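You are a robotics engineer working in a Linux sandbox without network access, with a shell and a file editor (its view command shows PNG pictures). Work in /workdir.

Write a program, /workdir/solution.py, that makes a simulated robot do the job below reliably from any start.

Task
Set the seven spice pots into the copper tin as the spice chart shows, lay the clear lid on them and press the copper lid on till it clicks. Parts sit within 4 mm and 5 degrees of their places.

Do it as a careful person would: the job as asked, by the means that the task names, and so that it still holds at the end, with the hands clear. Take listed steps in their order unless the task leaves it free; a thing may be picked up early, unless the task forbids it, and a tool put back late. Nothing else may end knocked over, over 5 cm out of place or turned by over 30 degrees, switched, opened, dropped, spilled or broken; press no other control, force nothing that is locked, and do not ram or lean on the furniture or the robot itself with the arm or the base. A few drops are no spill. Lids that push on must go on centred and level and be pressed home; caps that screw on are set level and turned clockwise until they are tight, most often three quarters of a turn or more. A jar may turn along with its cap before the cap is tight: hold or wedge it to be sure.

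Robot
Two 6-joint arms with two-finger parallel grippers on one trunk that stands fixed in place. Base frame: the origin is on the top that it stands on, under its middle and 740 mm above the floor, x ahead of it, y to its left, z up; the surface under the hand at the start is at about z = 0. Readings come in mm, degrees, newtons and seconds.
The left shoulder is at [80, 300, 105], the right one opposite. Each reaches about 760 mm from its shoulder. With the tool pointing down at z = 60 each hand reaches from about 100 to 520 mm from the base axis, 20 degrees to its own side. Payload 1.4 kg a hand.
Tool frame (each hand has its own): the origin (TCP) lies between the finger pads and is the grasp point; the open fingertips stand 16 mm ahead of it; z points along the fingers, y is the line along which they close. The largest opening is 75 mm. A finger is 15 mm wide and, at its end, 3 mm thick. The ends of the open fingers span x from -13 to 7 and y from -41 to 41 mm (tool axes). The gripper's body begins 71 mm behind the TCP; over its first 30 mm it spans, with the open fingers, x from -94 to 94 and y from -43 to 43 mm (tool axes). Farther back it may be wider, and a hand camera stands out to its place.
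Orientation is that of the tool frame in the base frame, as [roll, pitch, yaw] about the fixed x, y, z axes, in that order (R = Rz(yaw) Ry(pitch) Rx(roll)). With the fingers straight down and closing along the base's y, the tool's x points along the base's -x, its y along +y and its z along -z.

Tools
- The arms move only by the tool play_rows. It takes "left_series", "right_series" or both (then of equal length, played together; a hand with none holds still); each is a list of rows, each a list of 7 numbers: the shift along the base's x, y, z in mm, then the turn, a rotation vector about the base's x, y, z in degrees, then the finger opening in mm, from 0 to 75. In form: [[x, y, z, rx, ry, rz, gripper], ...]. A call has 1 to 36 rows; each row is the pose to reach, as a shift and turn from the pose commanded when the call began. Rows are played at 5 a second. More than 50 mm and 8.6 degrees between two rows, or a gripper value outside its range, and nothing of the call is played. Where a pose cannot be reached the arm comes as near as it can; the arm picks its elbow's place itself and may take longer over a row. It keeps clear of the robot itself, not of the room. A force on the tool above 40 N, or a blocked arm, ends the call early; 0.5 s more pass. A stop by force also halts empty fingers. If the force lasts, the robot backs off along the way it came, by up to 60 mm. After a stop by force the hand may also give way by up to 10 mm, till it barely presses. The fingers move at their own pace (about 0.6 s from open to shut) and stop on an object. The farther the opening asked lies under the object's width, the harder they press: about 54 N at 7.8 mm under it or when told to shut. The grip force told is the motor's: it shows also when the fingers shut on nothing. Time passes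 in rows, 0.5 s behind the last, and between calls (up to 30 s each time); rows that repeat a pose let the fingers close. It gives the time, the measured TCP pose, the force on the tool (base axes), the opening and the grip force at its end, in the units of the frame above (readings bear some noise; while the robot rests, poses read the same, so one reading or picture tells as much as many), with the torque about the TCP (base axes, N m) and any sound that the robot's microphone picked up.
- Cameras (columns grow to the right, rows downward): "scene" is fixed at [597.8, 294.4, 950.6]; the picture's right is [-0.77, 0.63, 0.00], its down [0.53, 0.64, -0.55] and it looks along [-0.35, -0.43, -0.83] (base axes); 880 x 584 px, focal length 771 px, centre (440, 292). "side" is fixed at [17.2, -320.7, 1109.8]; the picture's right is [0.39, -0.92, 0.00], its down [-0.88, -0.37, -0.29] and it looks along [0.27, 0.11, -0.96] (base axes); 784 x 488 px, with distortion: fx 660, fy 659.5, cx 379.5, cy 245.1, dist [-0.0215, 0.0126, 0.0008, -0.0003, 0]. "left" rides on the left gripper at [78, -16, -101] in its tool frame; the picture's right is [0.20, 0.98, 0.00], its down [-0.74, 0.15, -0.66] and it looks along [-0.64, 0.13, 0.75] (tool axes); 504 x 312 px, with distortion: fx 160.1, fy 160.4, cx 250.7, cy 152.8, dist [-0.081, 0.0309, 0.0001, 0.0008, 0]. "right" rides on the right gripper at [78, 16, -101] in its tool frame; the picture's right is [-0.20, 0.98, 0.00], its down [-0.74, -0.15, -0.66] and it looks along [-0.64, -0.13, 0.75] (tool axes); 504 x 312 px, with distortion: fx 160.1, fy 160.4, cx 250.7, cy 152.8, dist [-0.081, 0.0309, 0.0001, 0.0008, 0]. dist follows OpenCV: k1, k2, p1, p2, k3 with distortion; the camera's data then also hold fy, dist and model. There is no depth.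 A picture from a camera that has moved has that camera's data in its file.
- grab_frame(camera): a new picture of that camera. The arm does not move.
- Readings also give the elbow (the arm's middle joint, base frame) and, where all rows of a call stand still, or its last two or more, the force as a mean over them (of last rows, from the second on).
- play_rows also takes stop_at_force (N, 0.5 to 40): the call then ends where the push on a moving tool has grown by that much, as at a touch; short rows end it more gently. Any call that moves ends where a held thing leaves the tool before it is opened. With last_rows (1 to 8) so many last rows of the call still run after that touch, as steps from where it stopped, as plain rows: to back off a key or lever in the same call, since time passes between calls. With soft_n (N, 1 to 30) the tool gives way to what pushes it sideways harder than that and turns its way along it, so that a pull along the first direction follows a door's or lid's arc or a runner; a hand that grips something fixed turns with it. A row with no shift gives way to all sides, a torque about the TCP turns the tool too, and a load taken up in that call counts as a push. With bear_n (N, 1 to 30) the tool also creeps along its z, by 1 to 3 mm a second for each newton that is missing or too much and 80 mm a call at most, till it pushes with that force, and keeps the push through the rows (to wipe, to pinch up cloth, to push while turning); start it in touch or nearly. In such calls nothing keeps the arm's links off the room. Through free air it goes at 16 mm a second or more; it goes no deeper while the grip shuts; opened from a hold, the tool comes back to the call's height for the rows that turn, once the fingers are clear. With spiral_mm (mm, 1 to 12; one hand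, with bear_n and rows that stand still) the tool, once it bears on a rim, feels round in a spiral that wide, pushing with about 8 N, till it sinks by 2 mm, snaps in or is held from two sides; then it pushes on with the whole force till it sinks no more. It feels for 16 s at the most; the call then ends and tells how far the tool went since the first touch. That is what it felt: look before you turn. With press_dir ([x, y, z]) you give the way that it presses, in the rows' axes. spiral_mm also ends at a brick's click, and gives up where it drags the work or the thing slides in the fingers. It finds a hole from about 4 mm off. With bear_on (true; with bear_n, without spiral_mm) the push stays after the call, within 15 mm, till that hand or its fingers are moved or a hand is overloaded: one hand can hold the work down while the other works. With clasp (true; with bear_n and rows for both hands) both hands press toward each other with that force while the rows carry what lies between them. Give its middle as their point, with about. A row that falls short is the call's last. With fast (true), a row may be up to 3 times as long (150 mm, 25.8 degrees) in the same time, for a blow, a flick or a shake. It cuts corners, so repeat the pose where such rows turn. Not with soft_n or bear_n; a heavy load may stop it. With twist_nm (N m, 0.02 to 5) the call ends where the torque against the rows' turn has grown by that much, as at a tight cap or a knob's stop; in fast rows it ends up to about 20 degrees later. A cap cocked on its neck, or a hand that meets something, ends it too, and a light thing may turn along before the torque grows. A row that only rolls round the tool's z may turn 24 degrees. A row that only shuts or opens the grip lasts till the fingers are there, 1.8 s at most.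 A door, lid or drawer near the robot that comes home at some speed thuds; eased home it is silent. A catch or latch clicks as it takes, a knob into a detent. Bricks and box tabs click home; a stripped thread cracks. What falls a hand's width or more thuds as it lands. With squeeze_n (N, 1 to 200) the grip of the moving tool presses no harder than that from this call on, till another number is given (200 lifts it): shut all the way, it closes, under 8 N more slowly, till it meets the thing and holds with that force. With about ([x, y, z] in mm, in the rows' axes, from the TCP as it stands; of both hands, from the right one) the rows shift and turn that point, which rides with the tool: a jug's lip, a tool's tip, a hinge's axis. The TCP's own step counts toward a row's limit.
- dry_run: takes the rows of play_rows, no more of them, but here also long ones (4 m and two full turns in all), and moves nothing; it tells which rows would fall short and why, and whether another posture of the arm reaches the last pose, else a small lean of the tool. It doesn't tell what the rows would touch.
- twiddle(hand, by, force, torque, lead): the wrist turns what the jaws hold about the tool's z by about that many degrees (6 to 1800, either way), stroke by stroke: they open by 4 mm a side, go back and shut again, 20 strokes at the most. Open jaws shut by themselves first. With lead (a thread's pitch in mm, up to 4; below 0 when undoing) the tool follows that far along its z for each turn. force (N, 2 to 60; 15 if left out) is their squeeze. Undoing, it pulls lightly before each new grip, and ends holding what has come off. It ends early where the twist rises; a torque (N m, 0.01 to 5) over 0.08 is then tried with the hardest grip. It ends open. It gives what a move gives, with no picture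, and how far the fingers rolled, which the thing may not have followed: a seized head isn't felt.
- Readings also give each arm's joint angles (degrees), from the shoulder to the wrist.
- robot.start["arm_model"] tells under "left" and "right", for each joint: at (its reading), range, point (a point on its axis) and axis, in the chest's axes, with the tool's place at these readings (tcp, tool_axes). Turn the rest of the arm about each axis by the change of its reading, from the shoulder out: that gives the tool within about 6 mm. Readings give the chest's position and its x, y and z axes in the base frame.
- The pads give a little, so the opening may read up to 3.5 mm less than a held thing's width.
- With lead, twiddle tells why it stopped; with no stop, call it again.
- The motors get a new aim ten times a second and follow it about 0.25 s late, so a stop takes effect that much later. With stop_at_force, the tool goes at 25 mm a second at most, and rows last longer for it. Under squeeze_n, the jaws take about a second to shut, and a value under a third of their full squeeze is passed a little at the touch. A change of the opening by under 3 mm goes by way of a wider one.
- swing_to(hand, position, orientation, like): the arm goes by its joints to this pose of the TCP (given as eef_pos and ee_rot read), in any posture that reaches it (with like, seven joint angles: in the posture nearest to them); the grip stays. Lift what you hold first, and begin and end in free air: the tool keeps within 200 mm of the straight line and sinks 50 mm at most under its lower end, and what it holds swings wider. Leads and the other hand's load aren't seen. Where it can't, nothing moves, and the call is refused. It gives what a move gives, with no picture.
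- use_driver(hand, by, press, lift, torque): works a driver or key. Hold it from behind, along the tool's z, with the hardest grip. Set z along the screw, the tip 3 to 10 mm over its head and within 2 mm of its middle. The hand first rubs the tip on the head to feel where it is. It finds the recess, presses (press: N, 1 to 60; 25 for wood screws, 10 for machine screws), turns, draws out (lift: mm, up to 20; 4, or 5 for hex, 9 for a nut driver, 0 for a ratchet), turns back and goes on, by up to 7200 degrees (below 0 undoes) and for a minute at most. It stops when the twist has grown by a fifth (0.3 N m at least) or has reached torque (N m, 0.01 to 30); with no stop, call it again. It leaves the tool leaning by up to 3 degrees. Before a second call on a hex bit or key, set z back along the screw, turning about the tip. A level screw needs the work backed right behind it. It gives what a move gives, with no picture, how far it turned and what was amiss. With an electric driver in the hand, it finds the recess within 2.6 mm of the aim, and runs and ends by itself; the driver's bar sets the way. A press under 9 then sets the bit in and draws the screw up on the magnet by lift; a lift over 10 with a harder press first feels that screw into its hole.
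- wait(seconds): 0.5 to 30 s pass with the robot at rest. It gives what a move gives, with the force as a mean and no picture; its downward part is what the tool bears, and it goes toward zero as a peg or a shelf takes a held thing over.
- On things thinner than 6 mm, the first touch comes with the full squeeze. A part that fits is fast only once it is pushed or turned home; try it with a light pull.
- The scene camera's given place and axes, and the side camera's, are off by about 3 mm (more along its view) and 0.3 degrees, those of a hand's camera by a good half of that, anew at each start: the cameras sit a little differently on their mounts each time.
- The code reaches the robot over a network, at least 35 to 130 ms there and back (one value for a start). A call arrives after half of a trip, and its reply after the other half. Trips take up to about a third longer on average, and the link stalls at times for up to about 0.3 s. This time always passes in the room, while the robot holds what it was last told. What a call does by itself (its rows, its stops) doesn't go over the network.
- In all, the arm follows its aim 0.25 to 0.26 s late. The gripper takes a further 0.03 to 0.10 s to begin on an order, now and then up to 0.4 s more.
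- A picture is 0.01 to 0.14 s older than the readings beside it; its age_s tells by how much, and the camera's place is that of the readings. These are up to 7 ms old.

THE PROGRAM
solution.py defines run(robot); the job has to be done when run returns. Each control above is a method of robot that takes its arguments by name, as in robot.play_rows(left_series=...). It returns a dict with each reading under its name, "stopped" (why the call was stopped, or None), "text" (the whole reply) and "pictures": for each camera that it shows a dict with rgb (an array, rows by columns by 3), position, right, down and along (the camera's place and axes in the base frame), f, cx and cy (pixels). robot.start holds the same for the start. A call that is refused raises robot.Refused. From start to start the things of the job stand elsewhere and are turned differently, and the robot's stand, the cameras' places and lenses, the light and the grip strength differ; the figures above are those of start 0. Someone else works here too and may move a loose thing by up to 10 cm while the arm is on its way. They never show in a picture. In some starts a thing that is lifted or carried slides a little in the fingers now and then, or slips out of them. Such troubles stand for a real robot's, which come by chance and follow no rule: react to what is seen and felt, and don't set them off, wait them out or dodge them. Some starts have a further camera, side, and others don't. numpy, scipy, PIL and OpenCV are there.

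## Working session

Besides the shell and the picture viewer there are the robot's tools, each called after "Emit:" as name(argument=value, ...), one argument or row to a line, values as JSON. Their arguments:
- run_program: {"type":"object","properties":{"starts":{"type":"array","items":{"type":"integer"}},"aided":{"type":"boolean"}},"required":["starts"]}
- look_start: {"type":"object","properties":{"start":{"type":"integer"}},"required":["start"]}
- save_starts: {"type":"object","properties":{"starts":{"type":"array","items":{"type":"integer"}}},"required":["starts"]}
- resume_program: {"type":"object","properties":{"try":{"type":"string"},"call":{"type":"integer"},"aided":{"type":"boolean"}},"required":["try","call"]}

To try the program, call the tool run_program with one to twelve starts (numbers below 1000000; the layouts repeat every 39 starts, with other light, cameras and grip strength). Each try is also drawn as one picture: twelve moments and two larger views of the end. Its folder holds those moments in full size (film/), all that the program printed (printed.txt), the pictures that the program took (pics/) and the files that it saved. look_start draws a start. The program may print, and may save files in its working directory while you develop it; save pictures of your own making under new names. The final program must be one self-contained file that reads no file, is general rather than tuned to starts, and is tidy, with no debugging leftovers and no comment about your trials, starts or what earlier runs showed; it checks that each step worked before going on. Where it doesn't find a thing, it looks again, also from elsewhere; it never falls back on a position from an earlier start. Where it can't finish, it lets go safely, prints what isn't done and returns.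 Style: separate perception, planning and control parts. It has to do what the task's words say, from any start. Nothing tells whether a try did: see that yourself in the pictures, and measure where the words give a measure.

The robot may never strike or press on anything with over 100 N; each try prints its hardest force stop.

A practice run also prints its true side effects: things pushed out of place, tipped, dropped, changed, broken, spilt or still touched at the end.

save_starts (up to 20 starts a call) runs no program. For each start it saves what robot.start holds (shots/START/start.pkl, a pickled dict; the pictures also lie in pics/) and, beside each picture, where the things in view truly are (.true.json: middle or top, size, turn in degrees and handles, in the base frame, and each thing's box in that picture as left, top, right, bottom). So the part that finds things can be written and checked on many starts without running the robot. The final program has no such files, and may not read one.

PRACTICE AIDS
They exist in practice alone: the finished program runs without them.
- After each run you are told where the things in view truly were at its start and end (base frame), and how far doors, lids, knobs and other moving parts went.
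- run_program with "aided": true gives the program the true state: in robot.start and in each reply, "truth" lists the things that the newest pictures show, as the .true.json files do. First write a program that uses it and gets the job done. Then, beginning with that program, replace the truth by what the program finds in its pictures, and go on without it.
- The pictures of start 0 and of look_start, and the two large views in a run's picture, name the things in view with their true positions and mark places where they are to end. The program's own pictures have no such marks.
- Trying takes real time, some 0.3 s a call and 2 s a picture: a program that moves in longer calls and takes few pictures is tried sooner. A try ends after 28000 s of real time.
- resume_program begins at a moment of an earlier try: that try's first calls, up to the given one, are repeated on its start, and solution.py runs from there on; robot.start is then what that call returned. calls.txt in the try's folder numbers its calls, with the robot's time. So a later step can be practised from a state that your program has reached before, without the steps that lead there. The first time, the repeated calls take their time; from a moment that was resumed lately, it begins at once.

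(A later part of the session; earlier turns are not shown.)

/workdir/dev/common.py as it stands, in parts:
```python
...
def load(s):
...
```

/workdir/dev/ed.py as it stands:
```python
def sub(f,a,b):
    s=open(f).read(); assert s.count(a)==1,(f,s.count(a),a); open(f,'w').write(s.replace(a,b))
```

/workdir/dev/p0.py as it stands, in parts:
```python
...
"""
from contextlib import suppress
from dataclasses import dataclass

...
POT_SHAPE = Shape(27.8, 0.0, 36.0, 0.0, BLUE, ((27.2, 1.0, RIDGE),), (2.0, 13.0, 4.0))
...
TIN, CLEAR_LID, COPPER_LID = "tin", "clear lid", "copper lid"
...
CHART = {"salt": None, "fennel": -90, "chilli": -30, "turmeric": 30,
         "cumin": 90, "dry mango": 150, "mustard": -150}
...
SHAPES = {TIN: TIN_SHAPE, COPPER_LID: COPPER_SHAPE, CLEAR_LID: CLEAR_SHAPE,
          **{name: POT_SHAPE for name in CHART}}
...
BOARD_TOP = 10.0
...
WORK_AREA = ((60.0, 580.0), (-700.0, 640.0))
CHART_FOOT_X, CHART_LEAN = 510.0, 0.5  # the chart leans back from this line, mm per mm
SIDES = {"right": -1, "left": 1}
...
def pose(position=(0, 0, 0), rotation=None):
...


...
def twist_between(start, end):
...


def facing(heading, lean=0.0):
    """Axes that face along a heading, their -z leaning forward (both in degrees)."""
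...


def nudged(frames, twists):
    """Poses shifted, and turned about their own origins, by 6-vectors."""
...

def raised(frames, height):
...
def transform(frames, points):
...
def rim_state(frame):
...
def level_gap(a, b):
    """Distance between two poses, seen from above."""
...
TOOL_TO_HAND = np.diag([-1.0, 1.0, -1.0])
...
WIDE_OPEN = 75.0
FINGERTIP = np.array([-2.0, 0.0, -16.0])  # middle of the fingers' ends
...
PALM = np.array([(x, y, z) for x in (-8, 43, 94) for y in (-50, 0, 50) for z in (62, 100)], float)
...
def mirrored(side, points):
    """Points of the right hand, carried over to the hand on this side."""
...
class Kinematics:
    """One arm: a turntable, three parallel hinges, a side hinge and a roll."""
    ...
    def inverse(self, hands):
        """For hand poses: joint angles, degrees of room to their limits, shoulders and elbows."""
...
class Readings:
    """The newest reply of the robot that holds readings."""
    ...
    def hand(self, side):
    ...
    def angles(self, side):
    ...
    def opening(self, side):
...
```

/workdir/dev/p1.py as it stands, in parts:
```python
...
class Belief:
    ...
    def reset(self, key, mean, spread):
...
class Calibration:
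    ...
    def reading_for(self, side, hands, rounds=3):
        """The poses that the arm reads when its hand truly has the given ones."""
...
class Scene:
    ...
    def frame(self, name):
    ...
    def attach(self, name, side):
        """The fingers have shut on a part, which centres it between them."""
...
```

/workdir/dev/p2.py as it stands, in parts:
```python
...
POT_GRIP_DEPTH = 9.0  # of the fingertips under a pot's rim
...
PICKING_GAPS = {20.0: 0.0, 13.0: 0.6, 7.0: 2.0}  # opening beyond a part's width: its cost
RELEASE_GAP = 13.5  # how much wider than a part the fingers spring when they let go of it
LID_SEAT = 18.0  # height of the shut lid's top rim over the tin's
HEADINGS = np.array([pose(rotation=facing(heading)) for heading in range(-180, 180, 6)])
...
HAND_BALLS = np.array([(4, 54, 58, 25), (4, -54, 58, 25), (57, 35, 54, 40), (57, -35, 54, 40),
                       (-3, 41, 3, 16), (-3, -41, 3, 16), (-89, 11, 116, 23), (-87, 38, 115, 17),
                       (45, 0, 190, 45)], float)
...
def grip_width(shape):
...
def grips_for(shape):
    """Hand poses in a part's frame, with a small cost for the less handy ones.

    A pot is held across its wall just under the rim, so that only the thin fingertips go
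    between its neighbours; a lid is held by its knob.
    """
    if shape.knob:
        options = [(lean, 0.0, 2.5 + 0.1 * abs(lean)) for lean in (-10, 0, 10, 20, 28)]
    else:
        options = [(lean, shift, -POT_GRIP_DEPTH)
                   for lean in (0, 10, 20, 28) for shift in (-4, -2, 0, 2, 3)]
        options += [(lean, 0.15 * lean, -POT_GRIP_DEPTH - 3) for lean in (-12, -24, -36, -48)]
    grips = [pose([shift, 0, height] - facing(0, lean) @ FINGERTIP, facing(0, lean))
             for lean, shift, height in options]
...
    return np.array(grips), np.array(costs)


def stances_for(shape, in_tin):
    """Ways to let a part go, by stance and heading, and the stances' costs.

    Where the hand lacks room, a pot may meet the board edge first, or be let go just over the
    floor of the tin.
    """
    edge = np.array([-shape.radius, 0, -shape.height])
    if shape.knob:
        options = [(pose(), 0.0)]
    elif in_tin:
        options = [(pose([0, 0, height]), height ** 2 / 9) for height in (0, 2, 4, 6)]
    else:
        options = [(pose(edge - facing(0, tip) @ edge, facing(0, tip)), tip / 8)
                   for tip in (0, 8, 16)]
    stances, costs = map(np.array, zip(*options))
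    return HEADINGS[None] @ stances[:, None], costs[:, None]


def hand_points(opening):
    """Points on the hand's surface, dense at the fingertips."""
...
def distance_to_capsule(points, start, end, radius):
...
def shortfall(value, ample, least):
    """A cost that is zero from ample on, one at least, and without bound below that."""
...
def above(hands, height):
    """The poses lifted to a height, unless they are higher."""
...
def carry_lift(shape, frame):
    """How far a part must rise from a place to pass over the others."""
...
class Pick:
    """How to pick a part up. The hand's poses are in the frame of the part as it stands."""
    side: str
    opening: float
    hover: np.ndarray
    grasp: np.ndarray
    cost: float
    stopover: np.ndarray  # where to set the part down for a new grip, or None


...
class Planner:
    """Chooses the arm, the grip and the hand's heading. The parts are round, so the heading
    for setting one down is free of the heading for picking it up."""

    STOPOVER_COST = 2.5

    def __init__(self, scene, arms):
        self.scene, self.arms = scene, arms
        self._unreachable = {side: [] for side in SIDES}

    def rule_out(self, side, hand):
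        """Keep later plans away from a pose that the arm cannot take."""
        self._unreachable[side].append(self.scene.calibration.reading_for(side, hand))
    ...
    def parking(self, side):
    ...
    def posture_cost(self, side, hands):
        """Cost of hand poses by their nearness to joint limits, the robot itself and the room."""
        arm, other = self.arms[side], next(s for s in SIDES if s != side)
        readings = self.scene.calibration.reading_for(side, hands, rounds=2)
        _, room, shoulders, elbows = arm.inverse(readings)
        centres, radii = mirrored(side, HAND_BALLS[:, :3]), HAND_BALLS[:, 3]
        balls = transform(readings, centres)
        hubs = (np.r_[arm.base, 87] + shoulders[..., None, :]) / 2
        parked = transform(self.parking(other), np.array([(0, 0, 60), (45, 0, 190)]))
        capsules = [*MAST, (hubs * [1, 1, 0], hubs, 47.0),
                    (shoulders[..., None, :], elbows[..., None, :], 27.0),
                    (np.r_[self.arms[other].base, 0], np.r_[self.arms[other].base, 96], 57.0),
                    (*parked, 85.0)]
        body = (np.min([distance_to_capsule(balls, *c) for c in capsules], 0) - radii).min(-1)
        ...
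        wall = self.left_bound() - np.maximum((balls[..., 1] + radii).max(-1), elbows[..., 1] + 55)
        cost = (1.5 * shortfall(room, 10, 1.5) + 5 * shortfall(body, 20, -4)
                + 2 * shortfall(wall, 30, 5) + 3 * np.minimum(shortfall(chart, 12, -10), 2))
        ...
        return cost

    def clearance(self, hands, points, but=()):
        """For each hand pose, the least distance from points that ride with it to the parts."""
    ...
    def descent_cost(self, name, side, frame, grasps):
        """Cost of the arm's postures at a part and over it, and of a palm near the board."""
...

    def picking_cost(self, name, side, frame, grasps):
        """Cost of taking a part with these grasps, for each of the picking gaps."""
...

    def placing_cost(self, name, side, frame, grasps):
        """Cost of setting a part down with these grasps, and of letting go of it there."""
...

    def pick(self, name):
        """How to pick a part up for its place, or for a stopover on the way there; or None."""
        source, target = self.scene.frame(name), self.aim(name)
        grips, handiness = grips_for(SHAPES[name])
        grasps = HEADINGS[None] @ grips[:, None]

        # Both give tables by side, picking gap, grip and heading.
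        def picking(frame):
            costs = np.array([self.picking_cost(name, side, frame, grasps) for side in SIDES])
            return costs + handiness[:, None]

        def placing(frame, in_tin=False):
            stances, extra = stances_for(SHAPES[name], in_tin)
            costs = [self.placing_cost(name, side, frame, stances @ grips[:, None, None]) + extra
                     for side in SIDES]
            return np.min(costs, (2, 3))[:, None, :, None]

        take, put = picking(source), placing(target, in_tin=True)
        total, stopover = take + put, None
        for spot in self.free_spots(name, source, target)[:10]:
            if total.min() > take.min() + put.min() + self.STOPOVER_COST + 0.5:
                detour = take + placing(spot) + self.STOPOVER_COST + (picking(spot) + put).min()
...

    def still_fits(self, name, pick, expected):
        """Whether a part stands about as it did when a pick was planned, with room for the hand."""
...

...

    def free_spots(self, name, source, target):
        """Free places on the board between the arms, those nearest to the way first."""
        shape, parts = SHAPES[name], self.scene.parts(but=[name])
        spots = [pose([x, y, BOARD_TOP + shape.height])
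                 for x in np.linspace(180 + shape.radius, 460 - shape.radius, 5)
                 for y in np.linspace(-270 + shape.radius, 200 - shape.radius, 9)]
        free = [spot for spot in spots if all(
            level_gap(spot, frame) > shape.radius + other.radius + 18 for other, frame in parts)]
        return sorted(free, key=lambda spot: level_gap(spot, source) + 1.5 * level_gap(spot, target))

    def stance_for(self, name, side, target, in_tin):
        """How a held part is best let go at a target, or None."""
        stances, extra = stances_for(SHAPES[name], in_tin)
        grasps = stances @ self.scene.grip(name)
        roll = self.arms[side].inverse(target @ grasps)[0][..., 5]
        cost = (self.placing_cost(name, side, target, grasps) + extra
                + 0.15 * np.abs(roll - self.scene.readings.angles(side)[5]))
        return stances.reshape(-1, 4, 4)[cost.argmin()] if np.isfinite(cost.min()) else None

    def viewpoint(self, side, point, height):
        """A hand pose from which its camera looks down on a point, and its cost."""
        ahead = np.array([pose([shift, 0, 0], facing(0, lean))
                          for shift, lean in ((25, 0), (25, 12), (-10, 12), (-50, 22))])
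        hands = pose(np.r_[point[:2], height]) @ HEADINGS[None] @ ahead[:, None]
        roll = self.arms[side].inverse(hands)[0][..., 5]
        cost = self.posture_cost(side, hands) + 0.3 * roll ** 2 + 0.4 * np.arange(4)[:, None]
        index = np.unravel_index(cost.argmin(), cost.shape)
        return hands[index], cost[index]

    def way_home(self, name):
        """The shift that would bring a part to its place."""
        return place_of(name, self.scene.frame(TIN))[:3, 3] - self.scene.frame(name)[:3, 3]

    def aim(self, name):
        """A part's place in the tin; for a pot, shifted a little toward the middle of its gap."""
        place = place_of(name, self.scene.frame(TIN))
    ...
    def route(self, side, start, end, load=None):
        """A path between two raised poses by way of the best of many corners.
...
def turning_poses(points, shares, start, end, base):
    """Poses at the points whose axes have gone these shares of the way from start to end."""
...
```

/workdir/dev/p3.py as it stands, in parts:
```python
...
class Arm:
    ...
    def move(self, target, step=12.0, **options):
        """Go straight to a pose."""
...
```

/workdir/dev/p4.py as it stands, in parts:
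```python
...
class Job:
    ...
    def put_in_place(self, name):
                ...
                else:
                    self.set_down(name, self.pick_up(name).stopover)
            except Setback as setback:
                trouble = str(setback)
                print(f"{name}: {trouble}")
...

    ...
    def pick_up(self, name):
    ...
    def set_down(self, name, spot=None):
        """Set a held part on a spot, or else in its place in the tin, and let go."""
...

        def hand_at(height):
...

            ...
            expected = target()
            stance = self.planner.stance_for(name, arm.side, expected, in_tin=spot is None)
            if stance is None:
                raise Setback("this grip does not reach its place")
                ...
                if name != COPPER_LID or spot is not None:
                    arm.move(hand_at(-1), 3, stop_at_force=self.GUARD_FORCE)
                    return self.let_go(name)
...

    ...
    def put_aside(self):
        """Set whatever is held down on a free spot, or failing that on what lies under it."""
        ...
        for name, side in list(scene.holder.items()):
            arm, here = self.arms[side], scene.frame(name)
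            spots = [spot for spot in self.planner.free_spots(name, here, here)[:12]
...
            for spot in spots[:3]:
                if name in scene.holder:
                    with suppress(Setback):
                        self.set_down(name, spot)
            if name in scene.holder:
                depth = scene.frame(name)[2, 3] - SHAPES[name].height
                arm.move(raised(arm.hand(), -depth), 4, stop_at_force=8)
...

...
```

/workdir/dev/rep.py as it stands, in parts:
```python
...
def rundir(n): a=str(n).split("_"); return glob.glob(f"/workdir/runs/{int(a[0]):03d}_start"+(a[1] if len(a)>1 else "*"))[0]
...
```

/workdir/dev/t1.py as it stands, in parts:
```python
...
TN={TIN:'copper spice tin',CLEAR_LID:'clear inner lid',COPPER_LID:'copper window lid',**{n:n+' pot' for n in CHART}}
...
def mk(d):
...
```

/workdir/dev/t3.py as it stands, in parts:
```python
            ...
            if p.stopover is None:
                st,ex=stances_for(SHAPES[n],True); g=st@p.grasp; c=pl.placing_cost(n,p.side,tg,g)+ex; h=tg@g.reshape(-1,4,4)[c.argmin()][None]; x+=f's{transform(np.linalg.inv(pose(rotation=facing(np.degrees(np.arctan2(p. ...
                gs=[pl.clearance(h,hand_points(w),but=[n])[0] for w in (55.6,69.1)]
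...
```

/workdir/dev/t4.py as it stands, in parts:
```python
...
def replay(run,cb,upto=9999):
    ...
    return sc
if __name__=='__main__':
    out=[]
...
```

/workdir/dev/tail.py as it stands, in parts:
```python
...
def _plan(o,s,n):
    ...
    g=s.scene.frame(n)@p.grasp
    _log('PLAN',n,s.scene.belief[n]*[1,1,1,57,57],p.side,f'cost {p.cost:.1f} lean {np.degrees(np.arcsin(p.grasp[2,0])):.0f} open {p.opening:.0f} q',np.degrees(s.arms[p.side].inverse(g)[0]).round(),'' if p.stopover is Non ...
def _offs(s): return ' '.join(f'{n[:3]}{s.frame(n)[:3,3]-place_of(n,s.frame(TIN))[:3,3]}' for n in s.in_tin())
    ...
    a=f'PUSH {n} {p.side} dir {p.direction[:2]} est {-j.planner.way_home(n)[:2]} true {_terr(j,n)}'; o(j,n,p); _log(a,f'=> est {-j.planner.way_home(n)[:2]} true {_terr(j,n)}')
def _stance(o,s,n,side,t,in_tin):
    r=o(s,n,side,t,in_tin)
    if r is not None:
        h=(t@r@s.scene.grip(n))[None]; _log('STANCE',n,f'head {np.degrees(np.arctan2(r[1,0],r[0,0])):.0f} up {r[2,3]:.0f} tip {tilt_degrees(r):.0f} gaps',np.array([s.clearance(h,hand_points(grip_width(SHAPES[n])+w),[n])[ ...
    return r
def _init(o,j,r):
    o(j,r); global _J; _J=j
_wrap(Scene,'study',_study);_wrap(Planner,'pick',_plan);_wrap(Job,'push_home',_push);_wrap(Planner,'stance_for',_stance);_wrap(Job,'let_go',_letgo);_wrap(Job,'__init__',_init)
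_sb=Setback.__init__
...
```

```bash
cd /workdir/dev; python3 - <<'EOF'
from ed import sub
f='p2.py'
sub(f,"RELEASE_GAP = 13.5 ","RELEASE_GAP = 16.0 ")
sub(f,"""        options += [(lean, 0.15 * lean, -POT_GRIP_DEPTH - 3) for lean in (-12, -24, -36, -48)]
""","""        options += [(lean, shift, 2 - POT_GRIP_DEPTH) for lean, shift in ((-12, -4), (0, -4), (10, -3))]
        options += [(lean, -4, -3 - POT_GRIP_DEPTH) for lean in (-12, -24, -36, -48, -58)]
""")
sub(f,"""    costs = [((lean - 6) / 35) ** 2 + (shift / 6) ** 2 for lean, shift, _ in options]""",
"""    costs = [((lean - 6) / 35) ** 2 + (shift / 6) ** 2 + (0 < -height < POT_GRIP_DEPTH)
             for lean, shift, height in options]""")
sub(f,"""        options = [(pose(), 0.0)]
    elif in_tin:
        options = [(pose([0, 0, height]), height ** 2 / 9) for height in (0, 2, 4, 6)]
""","""        options = [(pose(), 0.0)]
    elif in_tin:
        options = [(pose([0, 0, height]), height ** 2 / 16) for height in (0, 2.5, 5, 7.5)]
""")
sub('p4.py',"                    arm.move(hand_at(-1), 3, stop_at_force","                    arm.move(hand_at(0 if name in CHART else -1), 3, stop_at_force")
sub('tail.py',"(0,13.5)","(0,RELEASE_GAP)")
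sub('t3.py',"69.1","71.6"); sub('t3.py',"{2*(c.arg","{2.5*(c.arg")
EOF
cat > t16.py <<'EOF'
exec(open('t4.py').read().split("if __name__")[0]+open('p2.py').read())
import re
def gaps(K,side,R):
    q,room,sh,el=K.inverse(R); B=transform(R,mirrored(side,HAND_BALLS[:,:3])); hubs=(np.r_[K.base,87]+sh[:,None])/2
    G=np.array([distance_to_capsule(B,hubs*[1,1,0],hubs,47),distance_to_capsule(B,sh[:,None],el[:,None],27)])-HAND_BALLS[:,3]
    G=G.transpose(1,0,2).reshape(len(R),-1); return G.min(1),G.argmin(1),room
for run in sys.argv[1:]:
    start,log=pickle.load(open(rundir(run)+'/log.pkl','rb')); rd=Readings(start)
    for i,(k,kw,o) in enumerate(log,1):
        if k=='play_rows': rd.reply=o
        if k=='dry_run':
            side=list(kw)[0].split('_')[0]; rows=np.array(kw[side+'_series'])[:,:6]; rows[:,3:]=np.radians(rows[:,3:]); R=nudged(rd.hand(side),rows)
            g,a,room=gaps(Kinematics(start,side),side,R); m=re.search(r'short: row ([\d, ]+) \(row \d+: the arm would',o['text'])
            if m or g.min()<10: print(run,i,m and m[1],g.round(),a,'w',rd.opening(side))
EOF
OMP_NUM_THREADS=1 python3 t16.py 25_3 25_11 25_6 25_37 25_0 25_4 25_33 | cut -c1-150
```

```text
25_3 244 4 [16. 10.  5. -4.] [16 16 15 15] w 75.0
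25_3 247 9 [22. 22. 18. 15. 12.  8.  5.  2. -0.] [16 16 15 15 15 15 15 15 15] w 75.0
25_3 250 5 [24. 15.  8.  1. -6.] [16 16 16 16 15] w 75.0
25_3 253 6 [28. 24. 18. 12.  5. -1.] [16 15 15 15 15 15] w 69.0
25_3 256 3, 4 [ 6.  3. -1. -3.] [16 15 15 15] w 75.0
25_3 259 3, 4, 5, 6 [ 9.  6.  4.  2.  1. -0.] [15 15 15 15 15 15] w 75.0
25_3 262 6 [35. 27. 19. 12.  5. -5.] [16 16 16 16 16 15] w 75.0
25_3 265 7 [35. 31. 27. 20. 13.  7. -1.] [16 16 15 15 15 15 15] w 75.0
25_3 268 5 [32. 26. 18.  8. -2.] [16 16 15 15 15] w 75.0
25_3 271 9, 10 [35. 33. 29. 25. 21. 17. 13.  9.  5.  0.] [16 15 15 15 15 15 15 15 15 15] w 75.0
25_11 207 3, 4 [30. 18.  8. -3.] [ 5  1  1 15] w 74.5
25_11 210 4 [17. 11.  5. -1.] [15 15 15 15] w 74.5
25_11 213 None [14. 14. 15. 15. 11.  8.  7.] [ 4  4  4 16 16 16 16] w 74.5
25_11 221 4 [22. 15.  6. -3.] [15 15 15 15] w 74.5
25_11 224 3, 4 [26. 16.  7. -3.] [5 5 5 5] w 74.5
25_11 227 4 [23. 15.  6. -4.] [15 15 15 15] w 74.5
25_11 230 None [27. 22. 17. 13. 11.  9.  9.] [ 5 15 15 15 15 15 15] w 74.5
25_6 223 3, 4 [ 6.  0. -2. -1.] [1 1 1 1] w 74.7
25_6 226 4 [20. 15. 13. 13.] [1 1 1 1] w 74.7
25_6 229 None [17. 11.  6.  2.] [16 16 16 16] w 74.7
25_6 240 None [  0.   8.  18.  29.  40.  49.  58.  68.  79.  91. 104. 116.] [ 4  4  4  0  0 16 16 16 16 16 16 16] w 54.1
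25_4 257 None [21. 17. 13.  9.] [15 15 15 15] w 75.0
```

```bash
cd /workdir/dev; sed -i 's/5 \* shortfall(body, 20, -4)/6 * shortfall(body, 22, 0)/' p2.py; cat > t17.py <<'EOF'
exec(open('t16.py').read().split("for run in")[0])
def get(run,upto):
    f=f'/tmp/sc_{run}_{upto}.pkl'
    if not os.path.exists(f): pickle.dump(replay(run,lambda *a:0,upto),open(f,'wb'))
    sc=pickle.load(open(f,'rb')); return sc,Planner(sc,sc.calibration.arms)
if __name__=='__main__':
 for a in sys.argv[1:]:
    run,upto=a.split(':'); sc,pl=get(run,int(upto)); n='mustard'; t=time.time(); p=pl.pick(n); f=sc.frame(n); K=pl.arms['right']
    print(a,sc.belief[n],round(time.time()-t,1),'bias',np.degrees(sc.belief['right','offsets']))
    if p:
        g=f@p.grasp; tw=twist_between(g,f@p.hover); R=sc.calibration.reading_for(p.side,nudged(g,np.outer(np.linspace(0,1,5),tw)))
        print('  pick',p.side,round(p.cost,1),'lean',round(np.degrees(np.arcsin(p.grasp[2,0]))),'tip',transform(p.grasp,FINGERTIP[None]),'hover',tw*[1,1,1,57,57,57],*gaps(pl.arms[p.side],p.side,R),None if p.stopover is None else p.stopover[:2,3])
        tg=pl.aim(n) if p.stopover is None else p.stopover; st,ex=stances_for(POT_SHAPE,p.stopover is None); gr=st@p.grasp; c=pl.placing_cost(n,p.side,tg,gr)+ex; h=tg@gr.reshape(-1,4,4)[c.argmin()][None]
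        print('  put',round(c.min(),1),'stance',c.argmin()//60,'q',np.degrees(pl.arms[p.side].inverse(h)[0]),[pl.clearance(h,hand_points(w),but=[n]) for w in (55.6,71.6)])
    if np.linalg.norm(f[:2,3]-K.base)<115:
      for lean in (-24,-36,-48,-58,-66):
        o=f'   lean {lean}'
        for shift in (-7,-4,0):
            G=HEADINGS@pose([shift,0,-12]-facing(0,lean)@FINGERTIP,facing(0,lean)); R=sc.calibration.reading_for('right',f@G); g,w,room=gaps(K,'right',R); g[room<1.5]=-99; i=g.argmax()
            o+=f' | {shift}: h{-180+6*i} gap {g[i]:.0f} ball {w[i]} room {room[i]:.0f} palm {transform(f@G[i],PALM)[:,2].min():.0f}'
        print(o)
EOF
export OMP_NUM_THREADS=1; (python3 t17.py 25_3:243 25_37:226 25_6:222 > /tmp/a1.txt 2>&1 &  python3 t17.py 25_11:206 25_0:244 25_2:275 > /tmp/a2.txt 2>&1; wait); cat /tmp/a1.txt /tmp/a2.txt
```

```text
25_3:243 [ 135.  -341.5   42.    -0.3    0. ] 13.2 bias [-0.3  0.   0.   1.  -1.3 -2. ]
  pick right 17.9 lean -48 tip [[ -2.4   3.2 -12. ]] hover [ 51.2 -31.2  64.   -0.    0.  -49.7] [ 1.3 13.8 23.1 31.2 42.1] [15 15  5  5  5] [14.2 10.9  8.5  6.9  6.3] [ 263.9 -242.2]
  put 2.1 stance 1 q [[  60.8  -31.3  163.5   37.8  132.7 -114. ]] [array([13.1]), array([5.7])]
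   lean -24 | -7: h-72 gap -12 ball 15 room 20 palm 59 | -4: h-78 gap -10 ball 5 room 20 palm 56 | 0: h-78 gap -7 ball 15 room 20 palm 56
   lean -36 | -7: h-72 gap -8 ball 15 room 18 palm 35 | -4: h-72 gap -6 ball 15 room 18 palm 35 | 0: h-78 gap -4 ball 5 room 18 palm 32
   lean -48 | -7: h-60 gap -1 ball 15 room 15 palm 17 | -4: h-54 gap 1 ball 15 room 14 palm 21 | 0: h-48 gap 4 ball 15 room 14 palm 25
   lean -58 | -7: h-42 gap 8 ball 15 room 11 palm 5 | -4: h-42 gap 10 ball 15 room 11 palm 6 | 0: h-42 gap 12 ball 15 room 10 palm 7
   lean -66 | -7: h-36 gap 13 ball 15 room 8 palm -9 | -4: h-36 gap 15 ball 15 room 8 palm -8 | 0: h-36 gap 17 ball 15 room 7 palm -7
25_37:226 [ 166.3 -381.1   45.9    0.     0. ] 1.0 bias [-0.1  0.2 -0.2  1.9  0.7  0.4]
  pick right 9.0 lean -12 tip [[ 0.4  4.  -7. ]] hover [ 0.   0.  60.1 -0.  -0.   0. ] [24.4 27.3 28.  28.1 30. ] [1 1 5 5 5] [22.3 18.5 14.8 11.1  7.6] None
  put 7.3 stance 3 q [[ 30.6  -7.5 128.7  70.8  89.9   0.6]] [array([3.4]), array([0.9])]
25_6:222 [ 146.5 -395.4   43.1   -0.4    0. ] 1.3 bias [-0.1 -0.6  0.2 -1.5 -0.  -4. ]
  pick right 7.1 lean 0 tip [[-0.4  4.  -7. ]] hover [ 0.   0.  62.9  0.  -0.  -0. ] [10.8 12.8 15.7 21.2 25.2] [15  1  1  1  5] [27.2 23.2 19.4 15.8 12.3] None
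  put 4.1 stance 3 q [[ 21.7  -6.1 123.8  62.3  90.   -8.3]] [array([4.8]), array([2.])]
25_11:206 [ 135.1 -360.    42.7   -0.3    0. ] 12.1 bias [-0.1  0.3  0.4  0.3 -0.5  1. ]
  pick right 12.3 lean -48 tip [[ -3.5   2.  -12. ]] hover [ 15.8 -12.2  63.3  -0.   -0.  -49.7] [11.5 12.  16.2 24.3 31.2] [15 15 15 15  5] [14.1 10.4  7.2  4.3  1.9] [207.8  16.8]
  put 1.2 stance 1 q [[ 88.4  33.5  96.2  67.6 128.  -69.3]] [array([29.4]), array([25.3])]
   lean -24 | -7: h-96 gap -5 ball 5 room 21 palm 44 | -4: h-96 gap -3 ball 5 room 21 palm 44 | 0: h-96 gap -2 ball 15 room 21 palm 43
   lean -36 | -7: h-30 gap -2 ball 15 room 19 palm 61 | -4: h-30 gap 0 ball 15 room 18 palm 62 | 0: h-30 gap 3 ball 15 room 18 palm 63
   lean -48 | -7: h-30 gap 10 ball 15 room 14 palm 36 | -4: h-30 gap 11 ball 15 room 14 palm 37 | 0: h-30 gap 14 ball 15 room 14 palm 38
   lean -58 | -7: h-30 gap 17 ball 15 room 10 palm 15 | -4: h-30 gap 19 ball 15 room 10 palm 16 | 0: h-30 gap 21 ball 15 room 9 palm 17
   lean -66 | -7: h-36 gap 22 ball 15 room 7 palm -5 | -4: h-36 gap 24 ball 15 room 6 palm -4 | 0: h-36 gap 25 ball 15 room 6 palm -4
25_0:244 [ 137.7 -430.5   42.    -0.3    0. ] 1.4 bias [ 0.5  0.4  0.   0.1  2.8 -0.7]
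  pick right 7.0 lean 0 tip [[ 2.   3.5 -7. ]] hover [ 0.  0. 64. -0.  0.  0.] [24.  24.9 28.4 34.2 41.9] [1 1 1 1 1] [29.9 25.7 21.7 17.9 14.2] None
  put 5.6 stance 3 q [[ 29.8 -16.2 131.9  64.4  90.   -0.2]] [array([4.8]), array([1.8])]
25_2:275 [ 405.2 -134.9   45.9   -0.     0. ] 2.0 bias [0.3 1.1 0.3 0.4 1.  2.8]
  pick right 3.3 lean 10 tip [[-2.   3.5 -9. ]] hover [ 0.   0.  60.1 -0.   0.  -0. ] [195.5 192.9 190.1 187.3 184.3] [17 17 17 17 17] [23.8 20.6 17.3 13.9 10.5] None
  put 2.8 stance 2 q [[73.3 21.2 92.7 58.8 96.8 42.9]] [array([4.3]), array([1.4])]
```

```bash
cd /workdir/dev; python3 - <<'EOF'
from ed import sub
s=open('p2.py').read()
def cut(a,b,new):
    global s
    i=s.index(a); j=s.index(b,i); s=s[:i]+new+s[j:]
def rep(a,b):
    global s
    assert s.count(a)==1,(s.count(a),a); s=s.replace(a,b)
rep("[(lean, -4, -3 - POT_GRIP_DEPTH) for lean in (-12, -24, -36, -48, -58)]","[(lean, -2, -1 - POT_GRIP_DEPTH) for lean in (-12, -24, -36, -46, -55)]")
rep("    stopover: np.ndarray  # where to set the part down for a new grip, or None","    regrip: bool  # whether the part has to be set down for a new grip on its way")
cut("    def picking_cost","    def placing_cost",'''    def picking_costs(self, name, frame):
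        """Costs of taking a part that stands there, by side, picking gap, grip and heading."""
        grips, handiness = grips_for(SHAPES[name])
        grasps = HEADINGS[None] @ grips[:, None]
        table = np.full((len(SIDES), len(PICKING_GAPS), len(grips), len(HEADINGS)), np.inf)
        for side, costs in zip(SIDES, table):
            descent = self.descent_cost(name, side, frame, grasps) + handiness[:, None]
            usable = np.isfinite(descent)
            for cost, (margin, extra) in zip(costs, PICKING_GAPS.items()):
                points = hand_points(grip_width(SHAPES[name]) + margin)
                gap = self.clearance(frame @ grasps[usable], points, but=[name])
                cost[usable] = descent[usable] + extra + 8 * shortfall(gap, 6, 0)
        return table

    def placing_costs(self, name, frame, in_tin):
        """Least costs of setting a part down there, by side and grip, to add to picking costs."""
        stances, extra = stances_for(SHAPES[name], in_tin)
        grasps = stances @ grips_for(SHAPES[name])[0][:, None, None]
        costs = [self.placing_cost(name, side, frame, grasps) + extra for side in SIDES]
        return np.min(costs, (2, 3))[:, None, :, None]

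''')
cut("    def pick(self","    def still_fits",'''    def pick(self, name):
        """How to pick a part up, or None."""
        shape, source, target = SHAPES[name], self.scene.frame(name), self.aim(name)
        grips, handiness = grips_for(shape)
        take, put = self.picking_costs(name, source), self.placing_costs(name, target, in_tin=True)
        direct, detour = take + put, np.inf
        onward = self.REGRIP_COST + (put + handiness[:, None]).min()
        for spot in self.free_spots(name, source, target)[:6]:
            if min(direct.min(), np.min(detour)) > take.min() + onward + 0.5:
                aside = self.placing_costs(name, spot, in_tin=False)
                detour = np.minimum(detour, take + aside + onward)
        total = np.minimum(direct, detour)
        if np.isinf(total.min()):
            return None
        side, margin, grip, heading = np.unravel_index(total.argmin(), total.shape)
        side, grasp = list(SIDES)[side], HEADINGS[heading] @ grips[grip]
        opening = min(grip_width(shape) + list(PICKING_GAPS)[margin], WIDE_OPEN)
        hover = np.linalg.inv(source) @ self.hover(name, side, grasp)
        return Pick(side, opening, hover, grasp, total.min(), total.min() < direct.min())

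''')
rep("STOPOVER_COST = 2.5","REGRIP_COST = 2.5")
cut("    def free_spots","    def viewpoint",'''    def free_spots(self, name, source, target):
        """Free places on the board, those nearest to the way first."""
        shape, parts = SHAPES[name], self.scene.parts(but=[name])
        (near, far), (right, left) = SPARE_AREA
        spots = [pose([x, y, BOARD_TOP + shape.height])
                 for x in np.linspace(near + shape.radius, far - shape.radius, 5)
                 for y in np.linspace(right + shape.radius, left - shape.radius, 11)]
        free = [spot for spot in spots if all(
            level_gap(spot, frame) > shape.radius + other.radius + 18 for other, frame in parts)]
        return sorted(free, key=lambda spot: level_gap(spot, source) + level_gap(spot, target))

    def stopovers(self, name):
        """Spots on which a held part can be set down, those best for picking it up again first."""
        here, target = self.scene.frame(name), self.aim(name)
        put = self.placing_costs(name, target, in_tin=True)
        spots = self.free_spots(name, here, target)[:14]
        costs = [self.stance(name, spot, in_tin=False)[1] + level_gap(spot, here) / 200
                 + min((self.picking_costs(name, spot) + put).min(), 30) for spot in spots]
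        return [spots[i] for i in np.argsort(costs) if np.isfinite(costs[i])]

    def stance(self, name, target, in_tin):
        """How a held part is best let go at a target, and the cost of that with the way there."""
        shape, side = SHAPES[name], self.scene.holder[name]
        arm, start = self.arms[side], self.scene.calibration.hand(side)
        stances, extra = stances_for(shape, in_tin)
        grasps = stances @ self.scene.grip(name)
        ends = raised(target @ grasps, carry_lift(shape, target)).reshape(-1, 4, 4)
        ways = np.array([turning_poses(np.linspace(start[:3, 3], end[:3, 3], 7),
                                       np.linspace(0, 1, 7), start, end, arm.base) for end in ends])
        roll = arm.inverse(ends)[0][:, 5] - self.scene.readings.angles(side)[5]
        cost = ((self.placing_cost(name, side, target, grasps) + extra).ravel()
                + np.minimum(self.posture_cost(side, ways), 10).mean(1) + 0.15 * np.abs(roll))
        return stances.reshape(-1, 4, 4)[cost.argmin()], cost.min()

''')
open('p2.py','w').write(s)
sub('p0.py',"CHART_FOOT_X, CHART_LEAN =","SPARE_AREA = ((180.0, 460.0), (-390.0, 200.0))  # surely on the board\nCHART_FOOT_X, CHART_LEAN =")
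f='p4.py'
sub(f,'''                else:
                    self.set_down(name, self.pick_up(name).stopover)
''','''                elif self.pick_up(name).regrip:
                    self.put_aside()
                else:
                    self.set_down(name)
''')
sub(f,'''            stance = self.planner.stance_for(name, arm.side, expected, in_tin=spot is None)
            if stance is None:''','''            stance, cost = self.planner.stance(name, expected, in_tin=spot is None)
            if np.isinf(cost):''')
sub(f,'''            arm, here = self.arms[side], scene.frame(name)
            spots = [spot for spot in self.planner.free_spots(name, here, here)[:12]
                     if self.planner.stance_for(name, side, spot, in_tin=False) is not None]
            for spot in spots[:3]:
                if name in scene.holder:
                    with suppress(Setback):
                        self.set_down(name, spot)
            if name in scene.holder:
''','''            for spot in self.planner.stopovers(name)[:3]:
                try:
                    if name in scene.holder:
                        self.set_down(name, spot)
                except Setback as setback:
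                    print(f"{name}: {setback}")
            if name in scene.holder:
                arm = self.arms[side]
''')
sub('p0.py',"from contextlib import suppress\n","")
sub('tail.py',"'' if p.stopover is None else f'via {p.stopover[:3,3]}'","'via'*int(p.regrip)")
sub('tail.py',"'stance_for'","'stance'")
sub('tail.py',"""def _stance(o,s,n,side,t,in_tin):
    r=o(s,n,side,t,in_tin)
    if r is not None:""","""def _stance(o,s,n,t,in_tin):
    r,c=o(s,n,t,in_tin)
    if __import__('sys')._getframe(2).f_code.co_name=='set_down':""")
sub('tail.py',"FINGERTIP[None])[0])\n    return r\n","FINGERTIP[None])[0],f'cost {c:.1f}')\n    return r,c\n")
EOF
cat > t3.py <<'EOF'
from t1 import *
exec(open('p2.py').read())
def truth_scene(s):
    d,T=load(s); sc,rd=mk(d)
    for n in SHAPES:
        t=T[TN[n]]; sh=SHAPES[n]; a=np.radians(t['tilt']); ax=np.array([-np.sin(a),0,np.cos(a)])
        sc.belief.reset(n,np.r_[t['centre']-ax*(sh.knob-sh.height)/2,ax[:2]/ax[2]],np.ones(5)); sc.known.add(n)
    return sc,Planner(sc,sc.calibration.arms)
def sethand(sc,side,h):
    r=sc.calibration.reading_for(side,h); d=sc.readings.reply=dict(sc.readings.reply)
    d[side+'_eef_pos']=r[:3,3]; d[side+'_ee_rot']=Rotation.from_matrix(r[:3,:3]@TOOL_TO_HAND).as_euler('xyz',degrees=True); d[side+'_joint angles']=np.insert(np.degrees(sc.calibration.arms[side].inverse(r)[0]),2,0)
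def bad(pl,side,a,b,n=None):
    C=pl.scene.calibration; path=np.array(pl.route(side,a,b,n)); return int(np.isinf(pl.posture_cost(side,path)).sum())
if __name__=='__main__':
  for s in eval(sys.argv[1]):
    sc,pl=truth_scene(s); o=f'{s}:'; t=time.time(); at={k:pl.parking(k) for k in SIDES}
    for n in [*CHART,CLEAR_LID,COPPER_LID]:
        for k in range(3):
            p=pl.pick(n); f=sc.frame(n)
            if p is None: o+=f' {n[:3]} NONE'; break
            tw=twist_between(f@p.grasp,f@p.hover); sh=np.linalg.norm(tw[:2])
            x=f' {n[:3]} {p.side[0]}{np.degrees(np.arcsin(p.grasp[2,0])):.0f}/{p.cost:.1f}'
            if sh>1 or abs(tw[5])>.01: x+=f'[h{sh:.0f},{np.degrees(tw[5]):.0f}]'
            if np.isinf(pl.posture_cost(p.side,nudged(f@p.grasp,np.outer(np.linspace(0,1,9),tw))).max()): x+='!hover'
            if b:=bad(pl,p.side,at[p.side],f@p.hover): x+=f'!come{b}'
            sethand(sc,p.side,f@p.grasp); sc.attach(n,p.side); sethand(sc,p.side,f@p.hover)
            tg=pl.stopovers(n)[0] if p.regrip else pl.aim(n); st,c=pl.stance(n,tg,not p.regrip); h=tg@st@sc.grip(n); up=raised(h,carry_lift(SHAPES[n],tg))
            if b:=bad(pl,p.side,f@p.hover,up,n): x+=f'!way{b}'
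            at={k:pl.parking(k) for k in SIDES}; at[p.side]=above(raised(h,42),102)
            gs=[pl.clearance(h[None],hand_points(w),but=[n])[0] for w in (55.6,71.6)]
            if n in CHART and (gs[1]<1.2 or st[2,3]>3 or p.regrip): x+=f'(^{st[2,3]:.0f} g{gs[0]:.1f},{gs[1]:.1f})'
            if p.regrip: x+=f'>{tg[:2,3].astype(int)}c{c:.1f}>'
            if p.cost>3 or '(' in x or '[' in x or '!' in x or k: o+=x
            sc.holder.pop(n); sc.belief.reset(n,rim_state(tg),np.ones(5))
            if not p.regrip: break
    print(o,round(time.time()-t),flush=True)
EOF
grep -n "route" p3.py p2.py
```

```text
p3.py:61:        path = self.planner.route(self.side, self.readings.hand(self.side), reading, load)
p2.py:373:    def route(self, side, start, end, load=None):
```

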